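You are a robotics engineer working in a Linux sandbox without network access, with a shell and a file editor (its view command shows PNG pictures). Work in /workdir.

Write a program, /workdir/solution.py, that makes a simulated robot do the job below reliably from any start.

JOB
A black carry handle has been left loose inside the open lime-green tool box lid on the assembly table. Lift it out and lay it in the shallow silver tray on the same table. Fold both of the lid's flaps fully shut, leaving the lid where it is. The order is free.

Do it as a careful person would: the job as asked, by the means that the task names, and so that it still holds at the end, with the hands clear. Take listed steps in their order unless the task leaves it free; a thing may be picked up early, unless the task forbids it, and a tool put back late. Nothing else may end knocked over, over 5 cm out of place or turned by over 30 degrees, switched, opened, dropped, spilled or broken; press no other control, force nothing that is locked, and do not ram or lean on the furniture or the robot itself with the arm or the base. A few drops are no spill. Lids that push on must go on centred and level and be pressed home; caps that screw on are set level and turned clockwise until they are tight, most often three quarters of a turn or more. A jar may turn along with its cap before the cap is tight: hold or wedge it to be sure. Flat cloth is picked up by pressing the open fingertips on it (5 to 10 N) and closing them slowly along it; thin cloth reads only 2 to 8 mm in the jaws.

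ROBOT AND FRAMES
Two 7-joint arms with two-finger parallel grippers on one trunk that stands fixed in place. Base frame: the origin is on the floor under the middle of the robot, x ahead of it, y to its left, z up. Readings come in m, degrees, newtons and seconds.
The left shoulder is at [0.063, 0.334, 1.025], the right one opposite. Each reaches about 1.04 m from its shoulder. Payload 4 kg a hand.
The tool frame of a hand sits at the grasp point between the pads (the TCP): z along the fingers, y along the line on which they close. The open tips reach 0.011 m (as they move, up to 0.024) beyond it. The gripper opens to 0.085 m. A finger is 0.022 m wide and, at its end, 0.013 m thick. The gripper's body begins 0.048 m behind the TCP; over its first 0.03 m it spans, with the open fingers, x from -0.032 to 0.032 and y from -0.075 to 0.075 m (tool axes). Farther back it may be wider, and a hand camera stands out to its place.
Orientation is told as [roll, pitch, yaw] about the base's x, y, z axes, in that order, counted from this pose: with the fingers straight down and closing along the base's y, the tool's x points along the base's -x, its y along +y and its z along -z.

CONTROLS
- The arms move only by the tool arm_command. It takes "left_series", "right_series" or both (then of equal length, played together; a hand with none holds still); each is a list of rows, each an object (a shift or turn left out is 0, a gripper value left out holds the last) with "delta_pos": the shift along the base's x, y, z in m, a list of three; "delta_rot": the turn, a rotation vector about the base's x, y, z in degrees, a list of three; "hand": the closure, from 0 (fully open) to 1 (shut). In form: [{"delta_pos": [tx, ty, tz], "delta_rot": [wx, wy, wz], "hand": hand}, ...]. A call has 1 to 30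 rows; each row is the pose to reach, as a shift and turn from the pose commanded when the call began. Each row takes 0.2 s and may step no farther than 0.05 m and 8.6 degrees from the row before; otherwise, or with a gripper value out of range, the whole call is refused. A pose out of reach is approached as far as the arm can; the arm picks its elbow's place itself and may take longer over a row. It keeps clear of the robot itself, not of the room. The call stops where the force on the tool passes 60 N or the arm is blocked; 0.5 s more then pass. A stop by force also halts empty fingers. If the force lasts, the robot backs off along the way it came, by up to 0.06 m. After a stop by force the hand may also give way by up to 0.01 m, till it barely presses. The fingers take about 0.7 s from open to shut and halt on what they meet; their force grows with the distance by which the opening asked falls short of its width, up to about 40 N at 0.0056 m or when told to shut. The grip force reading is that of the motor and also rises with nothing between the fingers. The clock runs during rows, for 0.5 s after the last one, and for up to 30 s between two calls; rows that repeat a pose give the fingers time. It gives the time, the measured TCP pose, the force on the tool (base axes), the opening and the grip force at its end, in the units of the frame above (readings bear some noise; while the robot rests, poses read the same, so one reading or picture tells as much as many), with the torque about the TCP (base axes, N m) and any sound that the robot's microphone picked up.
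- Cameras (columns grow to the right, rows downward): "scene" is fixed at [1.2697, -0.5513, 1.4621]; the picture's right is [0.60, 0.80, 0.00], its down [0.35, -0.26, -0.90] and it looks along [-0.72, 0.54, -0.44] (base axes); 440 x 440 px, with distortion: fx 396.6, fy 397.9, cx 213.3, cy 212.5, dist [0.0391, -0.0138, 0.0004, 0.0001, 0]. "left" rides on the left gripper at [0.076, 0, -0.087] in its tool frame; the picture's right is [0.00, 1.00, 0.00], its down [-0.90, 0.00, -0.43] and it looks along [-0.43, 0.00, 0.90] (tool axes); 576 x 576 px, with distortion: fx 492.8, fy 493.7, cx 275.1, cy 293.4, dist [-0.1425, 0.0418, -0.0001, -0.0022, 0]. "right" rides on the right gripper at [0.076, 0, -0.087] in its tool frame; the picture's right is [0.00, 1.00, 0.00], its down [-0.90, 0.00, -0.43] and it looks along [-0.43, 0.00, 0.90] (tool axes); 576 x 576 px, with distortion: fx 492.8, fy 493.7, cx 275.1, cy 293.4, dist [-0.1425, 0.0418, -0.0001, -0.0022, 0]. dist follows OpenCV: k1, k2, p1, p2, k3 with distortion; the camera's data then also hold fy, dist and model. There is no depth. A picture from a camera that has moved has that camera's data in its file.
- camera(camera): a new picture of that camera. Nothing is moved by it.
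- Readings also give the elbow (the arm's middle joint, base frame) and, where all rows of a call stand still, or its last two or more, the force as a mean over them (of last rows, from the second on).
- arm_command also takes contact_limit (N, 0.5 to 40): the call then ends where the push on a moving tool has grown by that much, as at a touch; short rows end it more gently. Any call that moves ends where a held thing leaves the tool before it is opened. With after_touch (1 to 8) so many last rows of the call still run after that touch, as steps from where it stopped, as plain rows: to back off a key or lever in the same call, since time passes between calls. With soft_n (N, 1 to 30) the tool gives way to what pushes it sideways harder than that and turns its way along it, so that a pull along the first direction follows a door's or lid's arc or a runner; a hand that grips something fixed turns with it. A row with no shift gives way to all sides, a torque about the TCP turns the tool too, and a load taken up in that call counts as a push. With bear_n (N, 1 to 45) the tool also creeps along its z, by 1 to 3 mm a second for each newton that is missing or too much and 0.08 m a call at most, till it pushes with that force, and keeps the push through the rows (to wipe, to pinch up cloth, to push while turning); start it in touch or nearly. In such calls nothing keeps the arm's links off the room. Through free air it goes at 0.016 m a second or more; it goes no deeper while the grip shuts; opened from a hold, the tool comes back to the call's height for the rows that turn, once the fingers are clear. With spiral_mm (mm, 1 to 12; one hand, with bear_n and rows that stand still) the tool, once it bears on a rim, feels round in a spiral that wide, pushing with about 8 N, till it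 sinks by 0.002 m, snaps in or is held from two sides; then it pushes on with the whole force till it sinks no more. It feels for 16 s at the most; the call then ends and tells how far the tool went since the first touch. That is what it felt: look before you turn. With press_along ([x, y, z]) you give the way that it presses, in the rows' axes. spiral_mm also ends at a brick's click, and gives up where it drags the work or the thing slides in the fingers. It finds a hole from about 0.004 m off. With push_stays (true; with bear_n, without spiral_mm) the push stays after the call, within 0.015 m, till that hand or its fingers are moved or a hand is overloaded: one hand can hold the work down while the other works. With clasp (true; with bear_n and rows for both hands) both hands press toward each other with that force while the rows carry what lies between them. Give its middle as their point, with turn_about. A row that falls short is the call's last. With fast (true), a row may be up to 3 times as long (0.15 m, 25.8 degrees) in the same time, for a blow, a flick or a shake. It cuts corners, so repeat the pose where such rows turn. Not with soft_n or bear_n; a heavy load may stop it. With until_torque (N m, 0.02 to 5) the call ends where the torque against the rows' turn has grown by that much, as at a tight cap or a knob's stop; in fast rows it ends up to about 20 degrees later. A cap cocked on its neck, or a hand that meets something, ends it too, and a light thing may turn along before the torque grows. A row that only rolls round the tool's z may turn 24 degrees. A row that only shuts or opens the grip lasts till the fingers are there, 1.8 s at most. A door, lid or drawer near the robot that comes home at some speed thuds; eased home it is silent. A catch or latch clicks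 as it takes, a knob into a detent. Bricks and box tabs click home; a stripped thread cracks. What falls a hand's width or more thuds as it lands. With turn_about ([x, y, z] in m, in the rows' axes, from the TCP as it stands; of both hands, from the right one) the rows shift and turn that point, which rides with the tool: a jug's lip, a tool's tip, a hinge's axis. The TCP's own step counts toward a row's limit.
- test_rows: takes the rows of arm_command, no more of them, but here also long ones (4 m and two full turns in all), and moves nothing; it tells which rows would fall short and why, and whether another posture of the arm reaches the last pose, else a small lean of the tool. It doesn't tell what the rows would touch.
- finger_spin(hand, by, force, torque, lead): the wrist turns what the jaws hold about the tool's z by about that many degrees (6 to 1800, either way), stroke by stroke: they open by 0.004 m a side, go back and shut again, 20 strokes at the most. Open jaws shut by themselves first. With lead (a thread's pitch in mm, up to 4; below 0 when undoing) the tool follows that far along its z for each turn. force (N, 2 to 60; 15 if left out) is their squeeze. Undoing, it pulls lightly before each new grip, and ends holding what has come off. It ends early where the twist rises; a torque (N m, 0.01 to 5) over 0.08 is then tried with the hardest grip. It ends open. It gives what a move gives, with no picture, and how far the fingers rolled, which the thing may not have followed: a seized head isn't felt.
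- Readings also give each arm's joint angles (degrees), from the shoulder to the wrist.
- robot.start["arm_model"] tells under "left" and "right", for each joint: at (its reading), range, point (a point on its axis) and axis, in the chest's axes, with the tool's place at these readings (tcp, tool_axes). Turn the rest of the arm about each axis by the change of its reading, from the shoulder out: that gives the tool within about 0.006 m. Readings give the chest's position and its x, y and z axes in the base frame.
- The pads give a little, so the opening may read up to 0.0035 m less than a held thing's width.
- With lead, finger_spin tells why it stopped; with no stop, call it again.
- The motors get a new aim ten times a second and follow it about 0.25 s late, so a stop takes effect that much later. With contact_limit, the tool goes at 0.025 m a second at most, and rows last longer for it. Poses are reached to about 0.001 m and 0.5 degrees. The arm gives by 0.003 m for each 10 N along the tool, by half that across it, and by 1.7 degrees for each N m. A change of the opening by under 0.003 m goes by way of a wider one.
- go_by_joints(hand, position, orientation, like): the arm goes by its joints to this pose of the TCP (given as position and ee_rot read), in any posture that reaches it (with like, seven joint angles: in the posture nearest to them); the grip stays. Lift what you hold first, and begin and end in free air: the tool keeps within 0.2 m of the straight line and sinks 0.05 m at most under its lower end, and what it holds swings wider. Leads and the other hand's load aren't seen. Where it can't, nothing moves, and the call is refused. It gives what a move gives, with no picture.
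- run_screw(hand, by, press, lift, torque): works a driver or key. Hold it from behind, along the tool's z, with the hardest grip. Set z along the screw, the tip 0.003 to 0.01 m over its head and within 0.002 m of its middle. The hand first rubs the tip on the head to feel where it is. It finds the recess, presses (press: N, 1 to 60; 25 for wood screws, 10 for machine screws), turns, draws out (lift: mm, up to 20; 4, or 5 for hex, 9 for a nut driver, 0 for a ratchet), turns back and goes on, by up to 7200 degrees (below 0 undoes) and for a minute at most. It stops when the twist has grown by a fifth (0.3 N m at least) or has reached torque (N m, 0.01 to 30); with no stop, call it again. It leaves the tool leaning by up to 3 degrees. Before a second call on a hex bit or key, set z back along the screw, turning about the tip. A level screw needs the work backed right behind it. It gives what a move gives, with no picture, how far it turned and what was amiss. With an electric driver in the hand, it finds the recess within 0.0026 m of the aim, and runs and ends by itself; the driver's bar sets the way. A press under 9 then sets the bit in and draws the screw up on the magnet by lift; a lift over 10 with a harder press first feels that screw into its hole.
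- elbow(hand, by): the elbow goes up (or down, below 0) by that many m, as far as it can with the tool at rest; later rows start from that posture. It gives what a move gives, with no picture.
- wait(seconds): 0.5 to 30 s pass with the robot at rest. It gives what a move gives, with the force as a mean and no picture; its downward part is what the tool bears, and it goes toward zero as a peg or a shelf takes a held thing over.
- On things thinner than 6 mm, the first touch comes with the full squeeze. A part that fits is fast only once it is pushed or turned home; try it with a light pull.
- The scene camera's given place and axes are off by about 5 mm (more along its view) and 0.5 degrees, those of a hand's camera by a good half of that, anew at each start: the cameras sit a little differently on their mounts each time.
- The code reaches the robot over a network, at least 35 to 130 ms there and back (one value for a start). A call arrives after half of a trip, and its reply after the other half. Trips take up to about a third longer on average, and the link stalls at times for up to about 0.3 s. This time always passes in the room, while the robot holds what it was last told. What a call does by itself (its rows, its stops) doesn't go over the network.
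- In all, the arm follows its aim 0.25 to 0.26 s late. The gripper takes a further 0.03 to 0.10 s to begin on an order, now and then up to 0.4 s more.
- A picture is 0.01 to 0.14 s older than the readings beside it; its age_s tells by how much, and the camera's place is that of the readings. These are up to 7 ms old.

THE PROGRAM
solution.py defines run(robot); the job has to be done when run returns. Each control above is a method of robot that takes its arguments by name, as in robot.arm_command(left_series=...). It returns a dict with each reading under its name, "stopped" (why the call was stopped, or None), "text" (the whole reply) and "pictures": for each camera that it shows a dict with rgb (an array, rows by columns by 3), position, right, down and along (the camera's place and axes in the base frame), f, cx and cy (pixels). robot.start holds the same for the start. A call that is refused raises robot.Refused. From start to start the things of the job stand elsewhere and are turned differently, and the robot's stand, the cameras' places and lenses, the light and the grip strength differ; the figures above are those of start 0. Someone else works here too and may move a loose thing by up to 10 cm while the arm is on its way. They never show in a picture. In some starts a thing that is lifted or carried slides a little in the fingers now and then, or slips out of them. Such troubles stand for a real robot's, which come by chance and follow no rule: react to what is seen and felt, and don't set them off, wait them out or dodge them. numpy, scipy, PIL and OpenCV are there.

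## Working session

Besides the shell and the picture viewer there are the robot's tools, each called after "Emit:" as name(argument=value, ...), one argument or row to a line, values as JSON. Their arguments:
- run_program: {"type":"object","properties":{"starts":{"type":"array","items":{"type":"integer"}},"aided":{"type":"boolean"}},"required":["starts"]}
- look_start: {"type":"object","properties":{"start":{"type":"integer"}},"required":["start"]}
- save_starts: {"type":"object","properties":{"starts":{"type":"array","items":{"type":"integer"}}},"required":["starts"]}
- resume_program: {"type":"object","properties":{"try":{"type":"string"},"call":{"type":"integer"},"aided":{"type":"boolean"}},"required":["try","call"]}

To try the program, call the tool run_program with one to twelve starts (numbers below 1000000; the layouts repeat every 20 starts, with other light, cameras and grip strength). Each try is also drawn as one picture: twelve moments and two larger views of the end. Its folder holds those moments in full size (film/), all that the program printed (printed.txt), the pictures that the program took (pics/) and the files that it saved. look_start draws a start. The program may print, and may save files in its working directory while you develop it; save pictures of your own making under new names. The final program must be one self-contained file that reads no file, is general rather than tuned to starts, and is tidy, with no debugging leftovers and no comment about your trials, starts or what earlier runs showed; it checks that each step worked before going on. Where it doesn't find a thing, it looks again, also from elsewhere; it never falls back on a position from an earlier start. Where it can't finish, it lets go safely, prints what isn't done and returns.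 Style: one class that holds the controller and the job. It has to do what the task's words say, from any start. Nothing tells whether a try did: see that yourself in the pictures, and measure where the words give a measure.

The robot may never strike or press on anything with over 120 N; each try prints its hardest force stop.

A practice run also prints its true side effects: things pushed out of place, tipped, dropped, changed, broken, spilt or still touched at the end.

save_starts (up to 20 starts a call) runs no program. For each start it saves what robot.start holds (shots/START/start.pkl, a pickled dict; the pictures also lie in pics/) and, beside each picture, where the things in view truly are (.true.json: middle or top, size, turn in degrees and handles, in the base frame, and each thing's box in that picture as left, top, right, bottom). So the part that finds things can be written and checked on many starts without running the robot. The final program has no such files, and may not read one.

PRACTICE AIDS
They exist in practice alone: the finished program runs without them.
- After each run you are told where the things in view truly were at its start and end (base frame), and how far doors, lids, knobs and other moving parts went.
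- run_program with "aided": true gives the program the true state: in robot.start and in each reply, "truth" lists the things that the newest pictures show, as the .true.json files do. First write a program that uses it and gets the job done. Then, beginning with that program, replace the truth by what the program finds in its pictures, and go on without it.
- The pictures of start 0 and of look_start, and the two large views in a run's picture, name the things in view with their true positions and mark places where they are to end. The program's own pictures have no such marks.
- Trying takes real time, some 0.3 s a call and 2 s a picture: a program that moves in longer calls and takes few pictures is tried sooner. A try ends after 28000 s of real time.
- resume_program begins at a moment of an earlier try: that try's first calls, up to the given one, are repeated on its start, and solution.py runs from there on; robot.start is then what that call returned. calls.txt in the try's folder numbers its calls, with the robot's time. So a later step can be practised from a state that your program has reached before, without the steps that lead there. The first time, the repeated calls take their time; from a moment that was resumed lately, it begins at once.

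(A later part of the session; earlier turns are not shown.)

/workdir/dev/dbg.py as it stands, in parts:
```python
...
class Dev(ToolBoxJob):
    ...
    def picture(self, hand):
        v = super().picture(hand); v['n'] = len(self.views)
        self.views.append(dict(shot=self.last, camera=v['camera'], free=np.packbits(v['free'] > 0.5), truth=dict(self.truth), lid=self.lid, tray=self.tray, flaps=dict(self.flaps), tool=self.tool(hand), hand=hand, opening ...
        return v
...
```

Emit:
run_program(
  starts=[0,2,3,4,5,6],
  aided=true,
)

```text
start 0: the program ran to its end; ended at 67 s after 31 calls; force stops 0; side effects: none; picture: runs/016_start0/film.png
truly, at the start (base frame, m): carry handle middle [0.64, -0.205, 0.97], turned -90.0 degrees; weighing tray top [0.624, 0.587, 0.854], turned -27.0 degrees; left flap of lid number one middle [0.703, -0.155, 1.03], turned to 91.0 degrees (shut 0.0, open 98.0); right flap of lid number one middle [0.703, -0.403, 1.03], turned to 88.0 degrees (shut 0.0, open 98.0); left closing rod middle [0.548, -0.118, 0.981], turned to -0.0 degrees (shut 0.0, open 80.0); right closing rod middle [0.548, -0.443, 0.981], turned to -0.0 degrees (shut 0.0, open 80.0); tool box lid number one middle [0.702, -0.279, 0.967], turned -90.0 degrees; right press ram middle [0.678, 0.214, 0.948], slid to 0.0 (shut 0.0, open 0.05)
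truly, at the end (base frame, m): carry handle middle [0.654, -0.178, 0.97], turned -89.0 degrees; weighing tray top [0.624, 0.587, 0.854], turned -27.0 degrees; left flap of lid number one middle [0.703, -0.155, 1.03], turned to 91.0 degrees (shut 0.0, open 98.0); right flap of lid number one middle [0.703, -0.403, 1.03], turned to 88.0 degrees (shut 0.0, open 98.0); right closing rod middle [0.548, -0.443, 0.981], turned to -0.0 degrees (shut 0.0, open 80.0); left closing rod middle [0.548, -0.118, 0.981], turned to -0.0 degrees (shut 0.0, open 80.0); tool box lid number one middle [0.702, -0.279, 0.967], turned -90.0 degrees; right press ram middle [0.678, 0.214, 0.948], slid to 0.0 (shut 0.0, open 0.05)
truly, parts that move: left flap of lid number one turns from 0 (shut) to 98 (open) degrees: 91 at the start, 91 to 91 on the way, 91 at the end; right flap of lid number one turns from 0 (shut) to 98 (open) degrees: 88 at the start, 88 to 88 on the way, 88 at the end; left closing rod turns from 0 (shut) to 80 (open) degrees: -0 at the start, -0 to -0 on the way, -0 at the end; right closing rod turns from 0 (shut) to 80 (open) degrees: -0 at the start, -0 to -0 on the way, -0 at the end; right press ram slides from 0 (shut) to 50 (open) mm: 0 at the start, 0 to 0 on the way, 0 at the end; left press ram slides from 0 (shut) to 50 (open) mm: 0 at the start, 0 to 0 on the way, 0 at the end
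Stopped: there is no room to grip the handle.
Not done: the handle is not in the tray, the left flap is not shut, the right flap is not shut.

start 2: the program ran to its end; ended at 182 s after 70 calls; force stops 0; side effects: none; picture: runs/016_start2/film.png
truly, at the start (base frame, m): carry handle middle [0.65, -0.155, 0.97], turned -90.0 degrees; weighing tray top [0.417, 0.401, 0.854], turned -165.0 degrees; left flap of lid number one middle [0.713, -0.105, 1.03], turned to 91.0 degrees (shut 0.0, open 98.0); right flap of lid number one middle [0.713, -0.353, 1.03], turned to 88.0 degrees (shut 0.0, open 98.0); left closing rod middle [0.548, -0.068, 0.981], turned to -0.0 degrees (shut 0.0, open 80.0); right closing rod middle [0.548, -0.393, 0.981], turned to -0.0 degrees (shut 0.0, open 80.0); right press ram middle [0.678, 0.264, 0.948], slid to 0.0 (shut 0.0, open 0.05)
truly, at the end (base frame, m): carry handle middle [0.514, 0.035, 0.864], turned 85.0 degrees; weighing tray top [0.417, 0.401, 0.854], turned -165.0 degrees; left flap of lid number one middle [0.713, -0.104, 1.03], turned to 91.8 degrees (shut 0.0, open 98.0); right flap of lid number one middle [0.713, -0.353, 1.03], turned to 88.0 degrees (shut 0.0, open 98.0); right closing rod middle [0.548, -0.393, 0.981], turned to -0.0 degrees (shut 0.0, open 80.0); left closing rod middle [0.548, -0.068, 0.981], turned to -0.0 degrees (shut 0.0, open 80.0); tool box lid number one middle [0.712, -0.229, 0.967], turned -90.0 degrees; weighing tray middle [0.417, 0.401, 0.858], turned -165.0 degrees
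truly, parts that move: left flap of lid number one turns from 0 (shut) to 98 (open) degrees: 91 at the start, 91 to 91.8 on the way, 91.8 at the end; right flap of lid number one turns from 0 (shut) to 98 (open) degrees: 88 at the start, 88 to 88 on the way, 88 at the end; left closing rod turns from 0 (shut) to 80 (open) degrees: -0 at the start, -0 to -0 on the way, -0 at the end; right closing rod turns from 0 (shut) to 80 (open) degrees: -0 at the start, -0 to -0 on the way, -0 at the end; right press ram slides from 0 (shut) to 50 (open) mm: 0 at the start, 0 to 0 on the way, 0 at the end; left press ram slides from 0 (shut) to 50 (open) mm: 0 at the start, 0 to 0 on the way, 0 at the end
Stopped: the tray is not to be seen.
Not done: the handle is not in the tray, the left flap is not shut, the right flap is not shut.

start 3: the program ran to its end; ended at 296 s after 132 calls; force stops 0; side effects: none; picture: runs/016_start3/film.png
truly, at the start (base frame, m): carry handle middle [0.69, -0.255, 0.97], turned -90.0 degrees; left flap of lid number one middle [0.753, -0.205, 1.03], turned to 91.0 degrees (shut 0.0, open 98.0); right flap of lid number one middle [0.753, -0.453, 1.03], turned to 88.0 degrees (shut 0.0, open 98.0); left closing rod middle [0.598, -0.168, 0.981], turned to -0.0 degrees (shut 0.0, open 80.0); right press ram middle [0.728, 0.164, 0.948], slid to 0.0 (shut 0.0, open 0.05)
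truly, at the end (base frame, m): carry handle middle [0.681, -0.234, 0.97], turned -86.0 degrees; weighing tray top [0.796, 0.527, 0.854], turned 142.0 degrees; left flap of lid number one middle [0.741, -0.202, 1.03], turned to 95.0 degrees (shut 0.0, open 98.0); right flap of lid number one middle [0.745, -0.452, 1.03], turned to 87.8 degrees (shut 0.0, open 98.0); left closing rod middle [0.598, -0.168, 0.981], turned to -0.0 degrees (shut 0.0, open 80.0); right closing rod middle [0.598, -0.493, 0.981], turned to -0.0 degrees (shut 0.0, open 80.0); tool box lid number one middle [0.741, -0.329, 0.967], turned -89.0 degrees
truly, parts that move: left flap of lid number one turns from 0 (shut) to 98 (open) degrees: 91 at the start, 91 to 95 on the way, 95 at the end; right flap of lid number one turns from 0 (shut) to 98 (open) degrees: 88 at the start, 87.8 to 88 on the way, 87.8 at the end; left closing rod turns from 0 (shut) to 80 (open) degrees: -0 at the start, -0 to -0 on the way, -0 at the end; right press ram slides from 0 (shut) to 50 (open) mm: 0 at the start, 0 to 0 on the way, 0 at the end; right closing rod turns from 0 (shut) to 80 (open) degrees: -0 at the start, -0 to -0 on the way, -0 at the end; left press ram slides from 0 (shut) to 50 (open) mm: 0 at the start, 0 to 0 on the way, 0 at the end
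Stopped: there is no room to grip the handle.
Not done: the handle is not in the tray, the left flap is not shut, the right flap is not shut.

start 4: the program ran to its end; ended at 264 s after 101 calls; force stops 0; side effects: none; picture: runs/016_start4/film.png
truly, at the start (base frame, m): carry handle middle [0.69, -0.155, 0.97], turned -90.0 degrees; left flap of lid number one middle [0.753, -0.105, 1.03], turned to 91.0 degrees (shut 0.0, open 98.0); right flap of lid number one middle [0.753, -0.353, 1.03], turned to 88.0 degrees (shut 0.0, open 98.0); left closing rod middle [0.598, -0.068, 0.981], turned to -0.0 degrees (shut 0.0, open 80.0); right closing rod middle [0.598, -0.393, 0.981], turned to -0.0 degrees (shut 0.0, open 80.0)
truly, at the end (base frame, m): carry handle middle [0.713, -0.175, 0.97], turned -90.0 degrees; left flap of lid number one middle [0.753, -0.105, 1.03], turned to 91.1 degrees (shut 0.0, open 98.0); right flap of lid number one middle [0.753, -0.353, 1.03], turned to 88.0 degrees (shut 0.0, open 98.0); right closing rod middle [0.598, -0.393, 0.981], turned to -0.0 degrees (shut 0.0, open 80.0); left closing rod middle [0.598, -0.068, 0.981], turned to -0.0 degrees (shut 0.0, open 80.0); tool box lid number one middle [0.752, -0.229, 0.967], turned -90.0 degrees; weighing tray middle [0.593, 0.41, 0.858], turned -158.0 degrees
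truly, parts that move: left flap of lid number one turns from 0 (shut) to 98 (open) degrees: 91 at the start, 91 to 91.1 on the way, 91.1 at the end; right flap of lid number one turns from 0 (shut) to 98 (open) degrees: 88 at the start, 88 to 88 on the way, 88 at the end; left closing rod turns from 0 (shut) to 80 (open) degrees: -0 at the start, -0 to -0 on the way, -0 at the end; right closing rod turns from 0 (shut) to 80 (open) degrees: -0 at the start, -0 to -0 on the way, -0 at the end; left press ram slides from 0 (shut) to 50 (open) mm: 0 at the start, 0 to 0 on the way, 0 at the end; right press ram slides from 0 (shut) to 50 (open) mm: 0 at the start, 0 to 0 on the way, 0 at the end
Stopped: the tray is not to be seen.
Not done: the handle is not in the tray, the left flap is not shut, the right flap is not shut.

start 5: the program ran to its end; ended at 206 s after 77 calls; force stops 0; side effects: none; picture: runs/016_start5/film.png
truly, at the start (base frame, m): carry handle middle [0.69, -0.205, 0.97], turned -90.0 degrees; weighing tray top [0.672, 0.452, 0.854], turned -159.0 degrees; left flap of lid number one middle [0.753, -0.155, 1.03], turned to 91.0 degrees (shut 0.0, open 98.0); right flap of lid number one middle [0.753, -0.403, 1.03], turned to 88.0 degrees (shut 0.0, open 98.0); left closing rod middle [0.598, -0.118, 0.981], turned to -0.0 degrees (shut 0.0, open 80.0); right closing rod middle [0.598, -0.443, 0.981], turned to -0.0 degrees (shut 0.0, open 80.0)
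truly, at the end (base frame, m): carry handle middle [0.576, -0.043, 0.871], turned 99.0 degrees; weighing tray top [0.672, 0.452, 0.854], turned -159.0 degrees; left flap of lid number one middle [0.753, -0.153, 1.03], turned to 93.0 degrees (shut 0.0, open 98.0); right flap of lid number one middle [0.753, -0.403, 1.03], turned to 88.0 degrees (shut 0.0, open 98.0); right closing rod middle [0.598, -0.443, 0.981], turned to -0.0 degrees (shut 0.0, open 80.0); left closing rod middle [0.598, -0.118, 0.981], turned to -0.0 degrees (shut 0.0, open 80.0); tool box lid number one middle [0.752, -0.279, 0.967], turned -90.0 degrees
truly, parts that move: left flap of lid number one turns from 0 (shut) to 98 (open) degrees: 91 at the start, 91 to 93 on the way, 93 at the end; right flap of lid number one turns from 0 (shut) to 98 (open) degrees: 88 at the start, 88 to 88 on the way, 88 at the end; left closing rod turns from 0 (shut) to 80 (open) degrees: -0 at the start, -0 to -0 on the way, -0 at the end; right closing rod turns from 0 (shut) to 80 (open) degrees: -0 at the start, -0 to -0 on the way, -0 at the end; left press ram slides from 0 (shut) to 50 (open) mm: 0 at the start, 0 to 0 on the way, 0 at the end; right press ram slides from 0 (shut) to 50 (open) mm: 0 at the start, 0 to 0 on the way, 0 at the end
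Stopped: the tray is not to be seen.
Not done: the handle is not in the tray, the left flap is not shut, the right flap is not shut.

start 6: the program ran to its end; ended at 222 s after 89 calls; force stops 0; side effects: none; picture: runs/016_start6/film.png
truly, at the start (base frame, m): carry handle middle [0.69, -0.205, 0.97], turned -90.0 degrees; left flap of lid number one middle [0.753, -0.155, 1.03], turned to 91.0 degrees (shut 0.0, open 98.0); right flap of lid number one middle [0.753, -0.403, 1.03], turned to 88.0 degrees (shut 0.0, open 98.0); left closing rod middle [0.598, -0.118, 0.981], turned to -0.0 degrees (shut 0.0, open 80.0); right closing rod middle [0.598, -0.443, 0.981], turned to -0.0 degrees (shut 0.0, open 80.0)
truly, at the end (base frame, m): carry handle middle [0.534, 0.036, 0.871], turned 77.0 degrees; left flap of lid number one middle [0.753, -0.154, 1.03], turned to 92.8 degrees (shut 0.0, open 98.0); right flap of lid number one middle [0.753, -0.403, 1.03], turned to 87.9 degrees (shut 0.0, open 98.0); right closing rod middle [0.598, -0.443, 0.981], turned to -0.0 degrees (shut 0.0, open 80.0); left closing rod middle [0.598, -0.118, 0.981], turned to -0.0 degrees (shut 0.0, open 80.0); tool box lid number one middle [0.752, -0.279, 0.967], turned -90.0 degrees
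truly, parts that move: left flap of lid number one turns from 0 (shut) to 98 (open) degrees: 91 at the start, 91 to 92.8 on the way, 92.8 at the end; right flap of lid number one turns from 0 (shut) to 98 (open) degrees: 88 at the start, 87.9 to 88 on the way, 87.9 at the end; left closing rod turns from 0 (shut) to 80 (open) degrees: -0 at the start, -0 to -0 on the way, -0 at the end; right closing rod turns from 0 (shut) to 80 (open) degrees: -0 at the start, -0 to -0 on the way, -0 at the end; left press ram slides from 0 (shut) to 50 (open) mm: 0 at the start, 0 to 0 on the way, 0 at the end; right press ram slides from 0 (shut) to 50 (open) mm: 0 at the start, 0 to 0 on the way, 0 at the end
Stopped: the tray is not to be seen.
Not done: the handle is not in the tray, the left flap is not shut, the right flap is not shut.
```

```bash
cd /workdir; for s in 0 2 3; do echo == $s; grep -v "spot_handle\|set_opening" runs/016_start$s/log.txt | cut -c1-210 | sed 's/ \[[0-9]*s\]//; s/to_tray=//;s/opening=//;s/width=//' | head -42; done
```

```text
== 0
#11 v3 find_lid -> None [ 0.7028 -0.2793] -0.24 (90.320,88.246) TRUE [ 0.702 -0.28 ] 91.0 88.0
#16 v5 find_tray -> None P[-0.0816, 0.866, 0.854, 0.0, 0.0, 154.2] TRUE [-0.0824, 0.8659, 0.858] yaw -27.0 tilt 0
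#21 v7 find_handle -> P[-0.0622, 0.0743, 0.9701, -0.0, -0.0, 0.3] q=0.75 TRUE [-0.0631, 0.074, 0.97] yaw -90.0 tilt 0
#21 v7 plan_transfer -> {hand=right grasp=T[-0.062, 0.07, 0.997, 0, 0, 20] 0.041 0.029 place=T[-0.16, 0.305, 0.898, 0, 0, 20] False cost=17.485} 
#24 v8 confirm_handle -> None q=0.02 TRUE [-0.0492, 0.1011, 0.97] yaw -89.0 tilt 0
#24 v8 pick -> False 
#29 v10 find_handle -> P[-0.0491, 0.1014, 0.97, 0.1, -0.0, 1.6] q=0.83 TRUE [-0.0492, 0.1011, 0.97] yaw -89.0 tilt 0
#29 v10 plan_transfer -> None 
end t=67.1 calls=31 undone=['the handle is not in the tray', 'the left flap is not shut', 'the right flap is not shut'] cpu=22
== 2
   #1 t=0.9 left stop=None ['right hand out of reach, approached as far as the arm can: row 1 (row 1: joint 6 at its end (1 is at the shoulder); short by 0.011 m and 0.0 degrees)'] T[0.361, 0.102, 1.218, 180, 0
#11 v3 find_lid -> None [ 0.7108 -0.2285] 0.01 (89.896,88.449) TRUE [ 0.712 -0.23 ] 91.0 88.0
#16 v5 find_tray -> None P[-0.292, 0.628, 0.854, 0.0, 0.0, 16.0] TRUE [-0.2937, 0.6296, 0.858] yaw -165.0 tilt 0
#21 v7 find_handle -> P[-0.0619, 0.0737, 0.97, -0.0, -0.0, 180.0] q=0.76 TRUE [-0.0608, 0.0735, 0.97] yaw -90.0 tilt 0
#21 v7 plan_transfer -> {hand=right grasp=T[-0.062, 0.069, 0.997, 0, 0, 20] 0.041 0.029 place=T[-0.16, 0.305, 0.898, 0, 0, 20] False cost=17.676} 
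#24 v8 confirm_handle -> P[-0.061, 0.0742, 0.9701, 0.0, -0.0, 179.2] q=0.37 TRUE [-0.0608, 0.0735, 0.97] yaw -90.0 tilt 0
#27 v9 confirm_handle -> P[-0.0616, 0.0743, 0.9699, 0.0, 0.0, 179.4] q=0.35 TRUE [-0.0608, 0.0735, 0.97] yaw -90.0 tilt 0
#28 v9 pick -> True 
   #35 t=80.4 right stop=the force on the tool  [] T[-0.159, 0.305, 0.899, 0, 0, 20] F=[0.3, 0.3, -0.4]
#37 v9 deliver -> [0.552, 0.068, 0.87] 
#42 v11 find_handle -> P[-0.1576, 0.3116, 0.8711, -0.3, -0.0, 0.2] q=0.77 TRUE [-0.1588, 0.3115, 0.871] yaw -90.0 tilt 0
#42 v11 plan_transfer -> {hand=left grasp=T[-0.158, 0.313, 0.898, 0, 0, -4] 0.051 0.027 place=T[-0.292, 0.629, 0.902, 16, -1, -4] True cost=0.147} 
#45 v12 confirm_handle -> P[-0.158, 0.3116, 0.8715, -0.3, 0.0, 0.1] q=0.60 TRUE [-0.1588, 0.3115, 0.871] yaw -90.0 tilt 0
#48 v13 confirm_handle -> P[-0.1596, 0.3119, 0.8721, -0.3, -0.1, -0.1] q=0.45 TRUE [-0.1588, 0.3115, 0.871] yaw -90.0 tilt 0
#49 v13 pick -> True 
   #65 t=165.3 left stop=the force on the tool  [] T[-0.229, 0.289, 0.958, 0, -26, -17] F=[-0.1, -0.9, 0.4]
end t=182.1 calls=70 undone=['the handle is not in the tray', 'the left flap is not shut', 'the right flap is not shut'] cpu=53
== 3
   #1 t=1.0 left stop=None ['left hand out of reach, approached as far as the arm can: row 2 (row 2: joint 6 at its end (1 is at the shoulder); short by 0.018 m and 1.0 degrees)'] T[0.457, 0.041, 1.228, 180, 0,
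#11 v3 find_lid -> None [ 0.7501 -0.3298] 0.15 (90.616,87.746) TRUE [ 0.752 -0.33 ] 91.0 88.0
#16 v5 find_tray -> None P[0.0471, 0.858, 0.854, 0.0, 0.0, 142.8] TRUE [0.0482, 0.8567, 0.858] yaw 142.0 tilt 0
#21 v7 find_handle -> P[-0.061, 0.0733, 0.9743, -4.9, 2.0, -0.1] q=0.36 TRUE [-0.0599, 0.0749, 0.97] yaw -90.0 tilt 0
#21 v7 plan_transfer -> {hand=right grasp=T[-0.06, 0.07, 0.998, -1, 2, 24] 0.041 0.029 place=T[-0.16, 0.321, 0.896, 0, 0, 24] False cost=19.893} 
#24 v8 confirm_handle -> P[-0.0594, 0.072, 0.9741, -4.9, 1.9, 0.6] q=0.43 TRUE [-0.0599, 0.0749, 0.97] yaw -90.0 tilt 0
#27 v9 confirm_handle -> P[-0.0598, 0.0726, 0.974, -4.8, 1.9, 0.4] q=0.32 TRUE [-0.0599, 0.0749, 0.97] yaw -90.0 tilt 0
#28 v9 pick -> True 
   #29 t=64.7 right stop=the force on the tool  [] T[-0.094, 0.064, 1.035, 0, 1, 24] F=[3.1, -0.9, -0.4]
#29 v9 travel(right,T[-0.16, 0.321, 0.926, 0, 0, 24]) -> False 
   #31 t=70.1 right stop=the force on the tool  [] T[-0.061, 0.069, 0.998, -1, 3, 24] F=[0.4, 0.6, 1.4]
#33 v9 deliver -> [0.69, -0.269, 0.969] 
#38 v11 find_handle -> P[-0.063, 0.0755, 0.9701, -0.2, -0.0, -0.7] q=0.76 TRUE [-0.0619, 0.076, 0.97] yaw -91.0 tilt 0
#38 v11 plan_transfer -> {hand=right grasp=T[-0.035, 0.069, 0.997, -1, -8, 20] 0.038 0.029 place=T[-0.132, 0.304, 0.898, 0, -8, 20] False cost=19.608} 
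#41 v12 confirm_handle -> P[-0.0619, 0.0758, 0.9702, -0.2, -0.0, -0.8] q=0.58 TRUE [-0.0619, 0.076, 0.97] yaw -91.0 tilt 0
#44 v13 confirm_handle -> P[-0.0617, 0.0755, 0.9704, -0.2, -0.1, -0.8] q=0.44 TRUE [-0.0619, 0.076, 0.97] yaw -91.0 tilt 0
#45 v13 pick -> True 
   #47 t=103.2 right stop=the held thing left th [] T[-0.04, 0.055, 1.033, -1, -9, 20] F=[-0.7, -0.4, -0.7]
#47 v13 travel(right,T[-0.132, 0.304, 0.928, 0, -8, 20]) -> False 
#47 v13 deliver -> [0.683, -0.267, 0.969] 
#52 v15 find_handle -> P[-0.067, 0.0814, 0.9701, 0.4, 0.0, 175.3] q=0.78 TRUE [-0.0669, 0.081, 0.97] yaw -95.0 tilt 0
#52 v15 plan_transfer -> {hand=right grasp=T[-0.068, 0.073, 0.998, -4, -2, 24] 0.038 0.029 place=T[-0.16, 0.304, 0.901, 0, 0, 19] False cost=21.347} 
#55 v16 confirm_handle -> P[-0.0669, 0.0815, 0.9701, 0.4, 0.1, 175.2] q=0.58 TRUE [-0.0669, 0.081, 0.97] yaw -95.0 tilt 0
#58 v17 confirm_handle -> P[-0.0677, 0.0815, 0.9704, 0.4, 0.2, 175.2] q=0.48 TRUE [-0.0669, 0.081, 0.97] yaw -95.0 tilt 0
#59 v17 pick -> True 
#59 v17 travel(right,T[-0.16, 0.304, 0.931, 0, 0, 19]) -> False 
   #61 t=132.2 right stop=the force on the tool  [] T[-0.07, 0.073, 1.0, -4, -2, 24] F=[-0.4, -0.7, 0.9]
#63 v17 deliver -> [0.683, -0.262, 0.969] 
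#68 v19 find_handle -> P[-0.0675, 0.0822, 0.9701, 0.4, 0.0, 175.0] q=0.76 TRUE [-0.0669, 0.082, 0.97] yaw -95.0 tilt 0
#68 v19 plan_transfer -> {hand=right grasp=T[-0.038, 0.073, 0.995, -5, -2, 24] 0.038 0.029 place=T[-0.13, 0.306, 0.897, 0, 0, 19] False cost=22.919} 
#71 v20 confirm_handle -> P[-0.0667, 0.0819, 0.9701, 0.4, 0.1, 175.0] q=0.54 TRUE [-0.0669, 0.082, 0.97] yaw -95.0 tilt 0
#74 v21 confirm_handle -> P[-0.0666, 0.0825, 0.9702, 0.4, 0.2, 174.3] q=0.31 TRUE [-0.0669, 0.082, 0.97] yaw -95.0 tilt 0
#75 v21 pick -> True 
#75 v21 travel(right,T[-0.13, 0.306, 0.927, 0, 0, 19]) -> False 
   #77 t=167.2 right stop=the force on the tool  [] T[-0.038, 0.072, 0.997, -5, -2, 24] F=[0.3, 0.9, -0.2]
#79 v21 deliver -> [0.683, -0.262, 0.969] 
#85 v23 find_handle -> P[-0.0677, 0.081, 0.9701, 0.4, 0.0, 174.7] q=0.74 TRUE [-0.0669, 0.081, 0.97] yaw -95.0 tilt 0
#85 v23 plan_transfer -> {hand=right grasp=T[-0.096, 0.075, 0.999, -5, 6, 25] 0.038 0.029 place=T[-0.188, 0.304, 0.902, 0, 8, 19] False cost=23.238} 
#88 v24 confirm_handle -> P[-0.0665, 0.0809, 0.9702, 0.4, 0.1, 174.6] q=0.58 TRUE [-0.0669, 0.081, 0.97] yaw -95.0 tilt 0
#91 v25 confirm_handle -> P[-0.0667, 0.0808, 0.9706, 0.4, 0.1, 174.7] q=0.38 TRUE [-0.0669, 0.081, 0.97] yaw -95.0 tilt 0
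#92 v25 pick -> True 
#92 v25 travel(right,T[-0.188, 0.304, 0.932, 0, 8, 19]) -> False 
```

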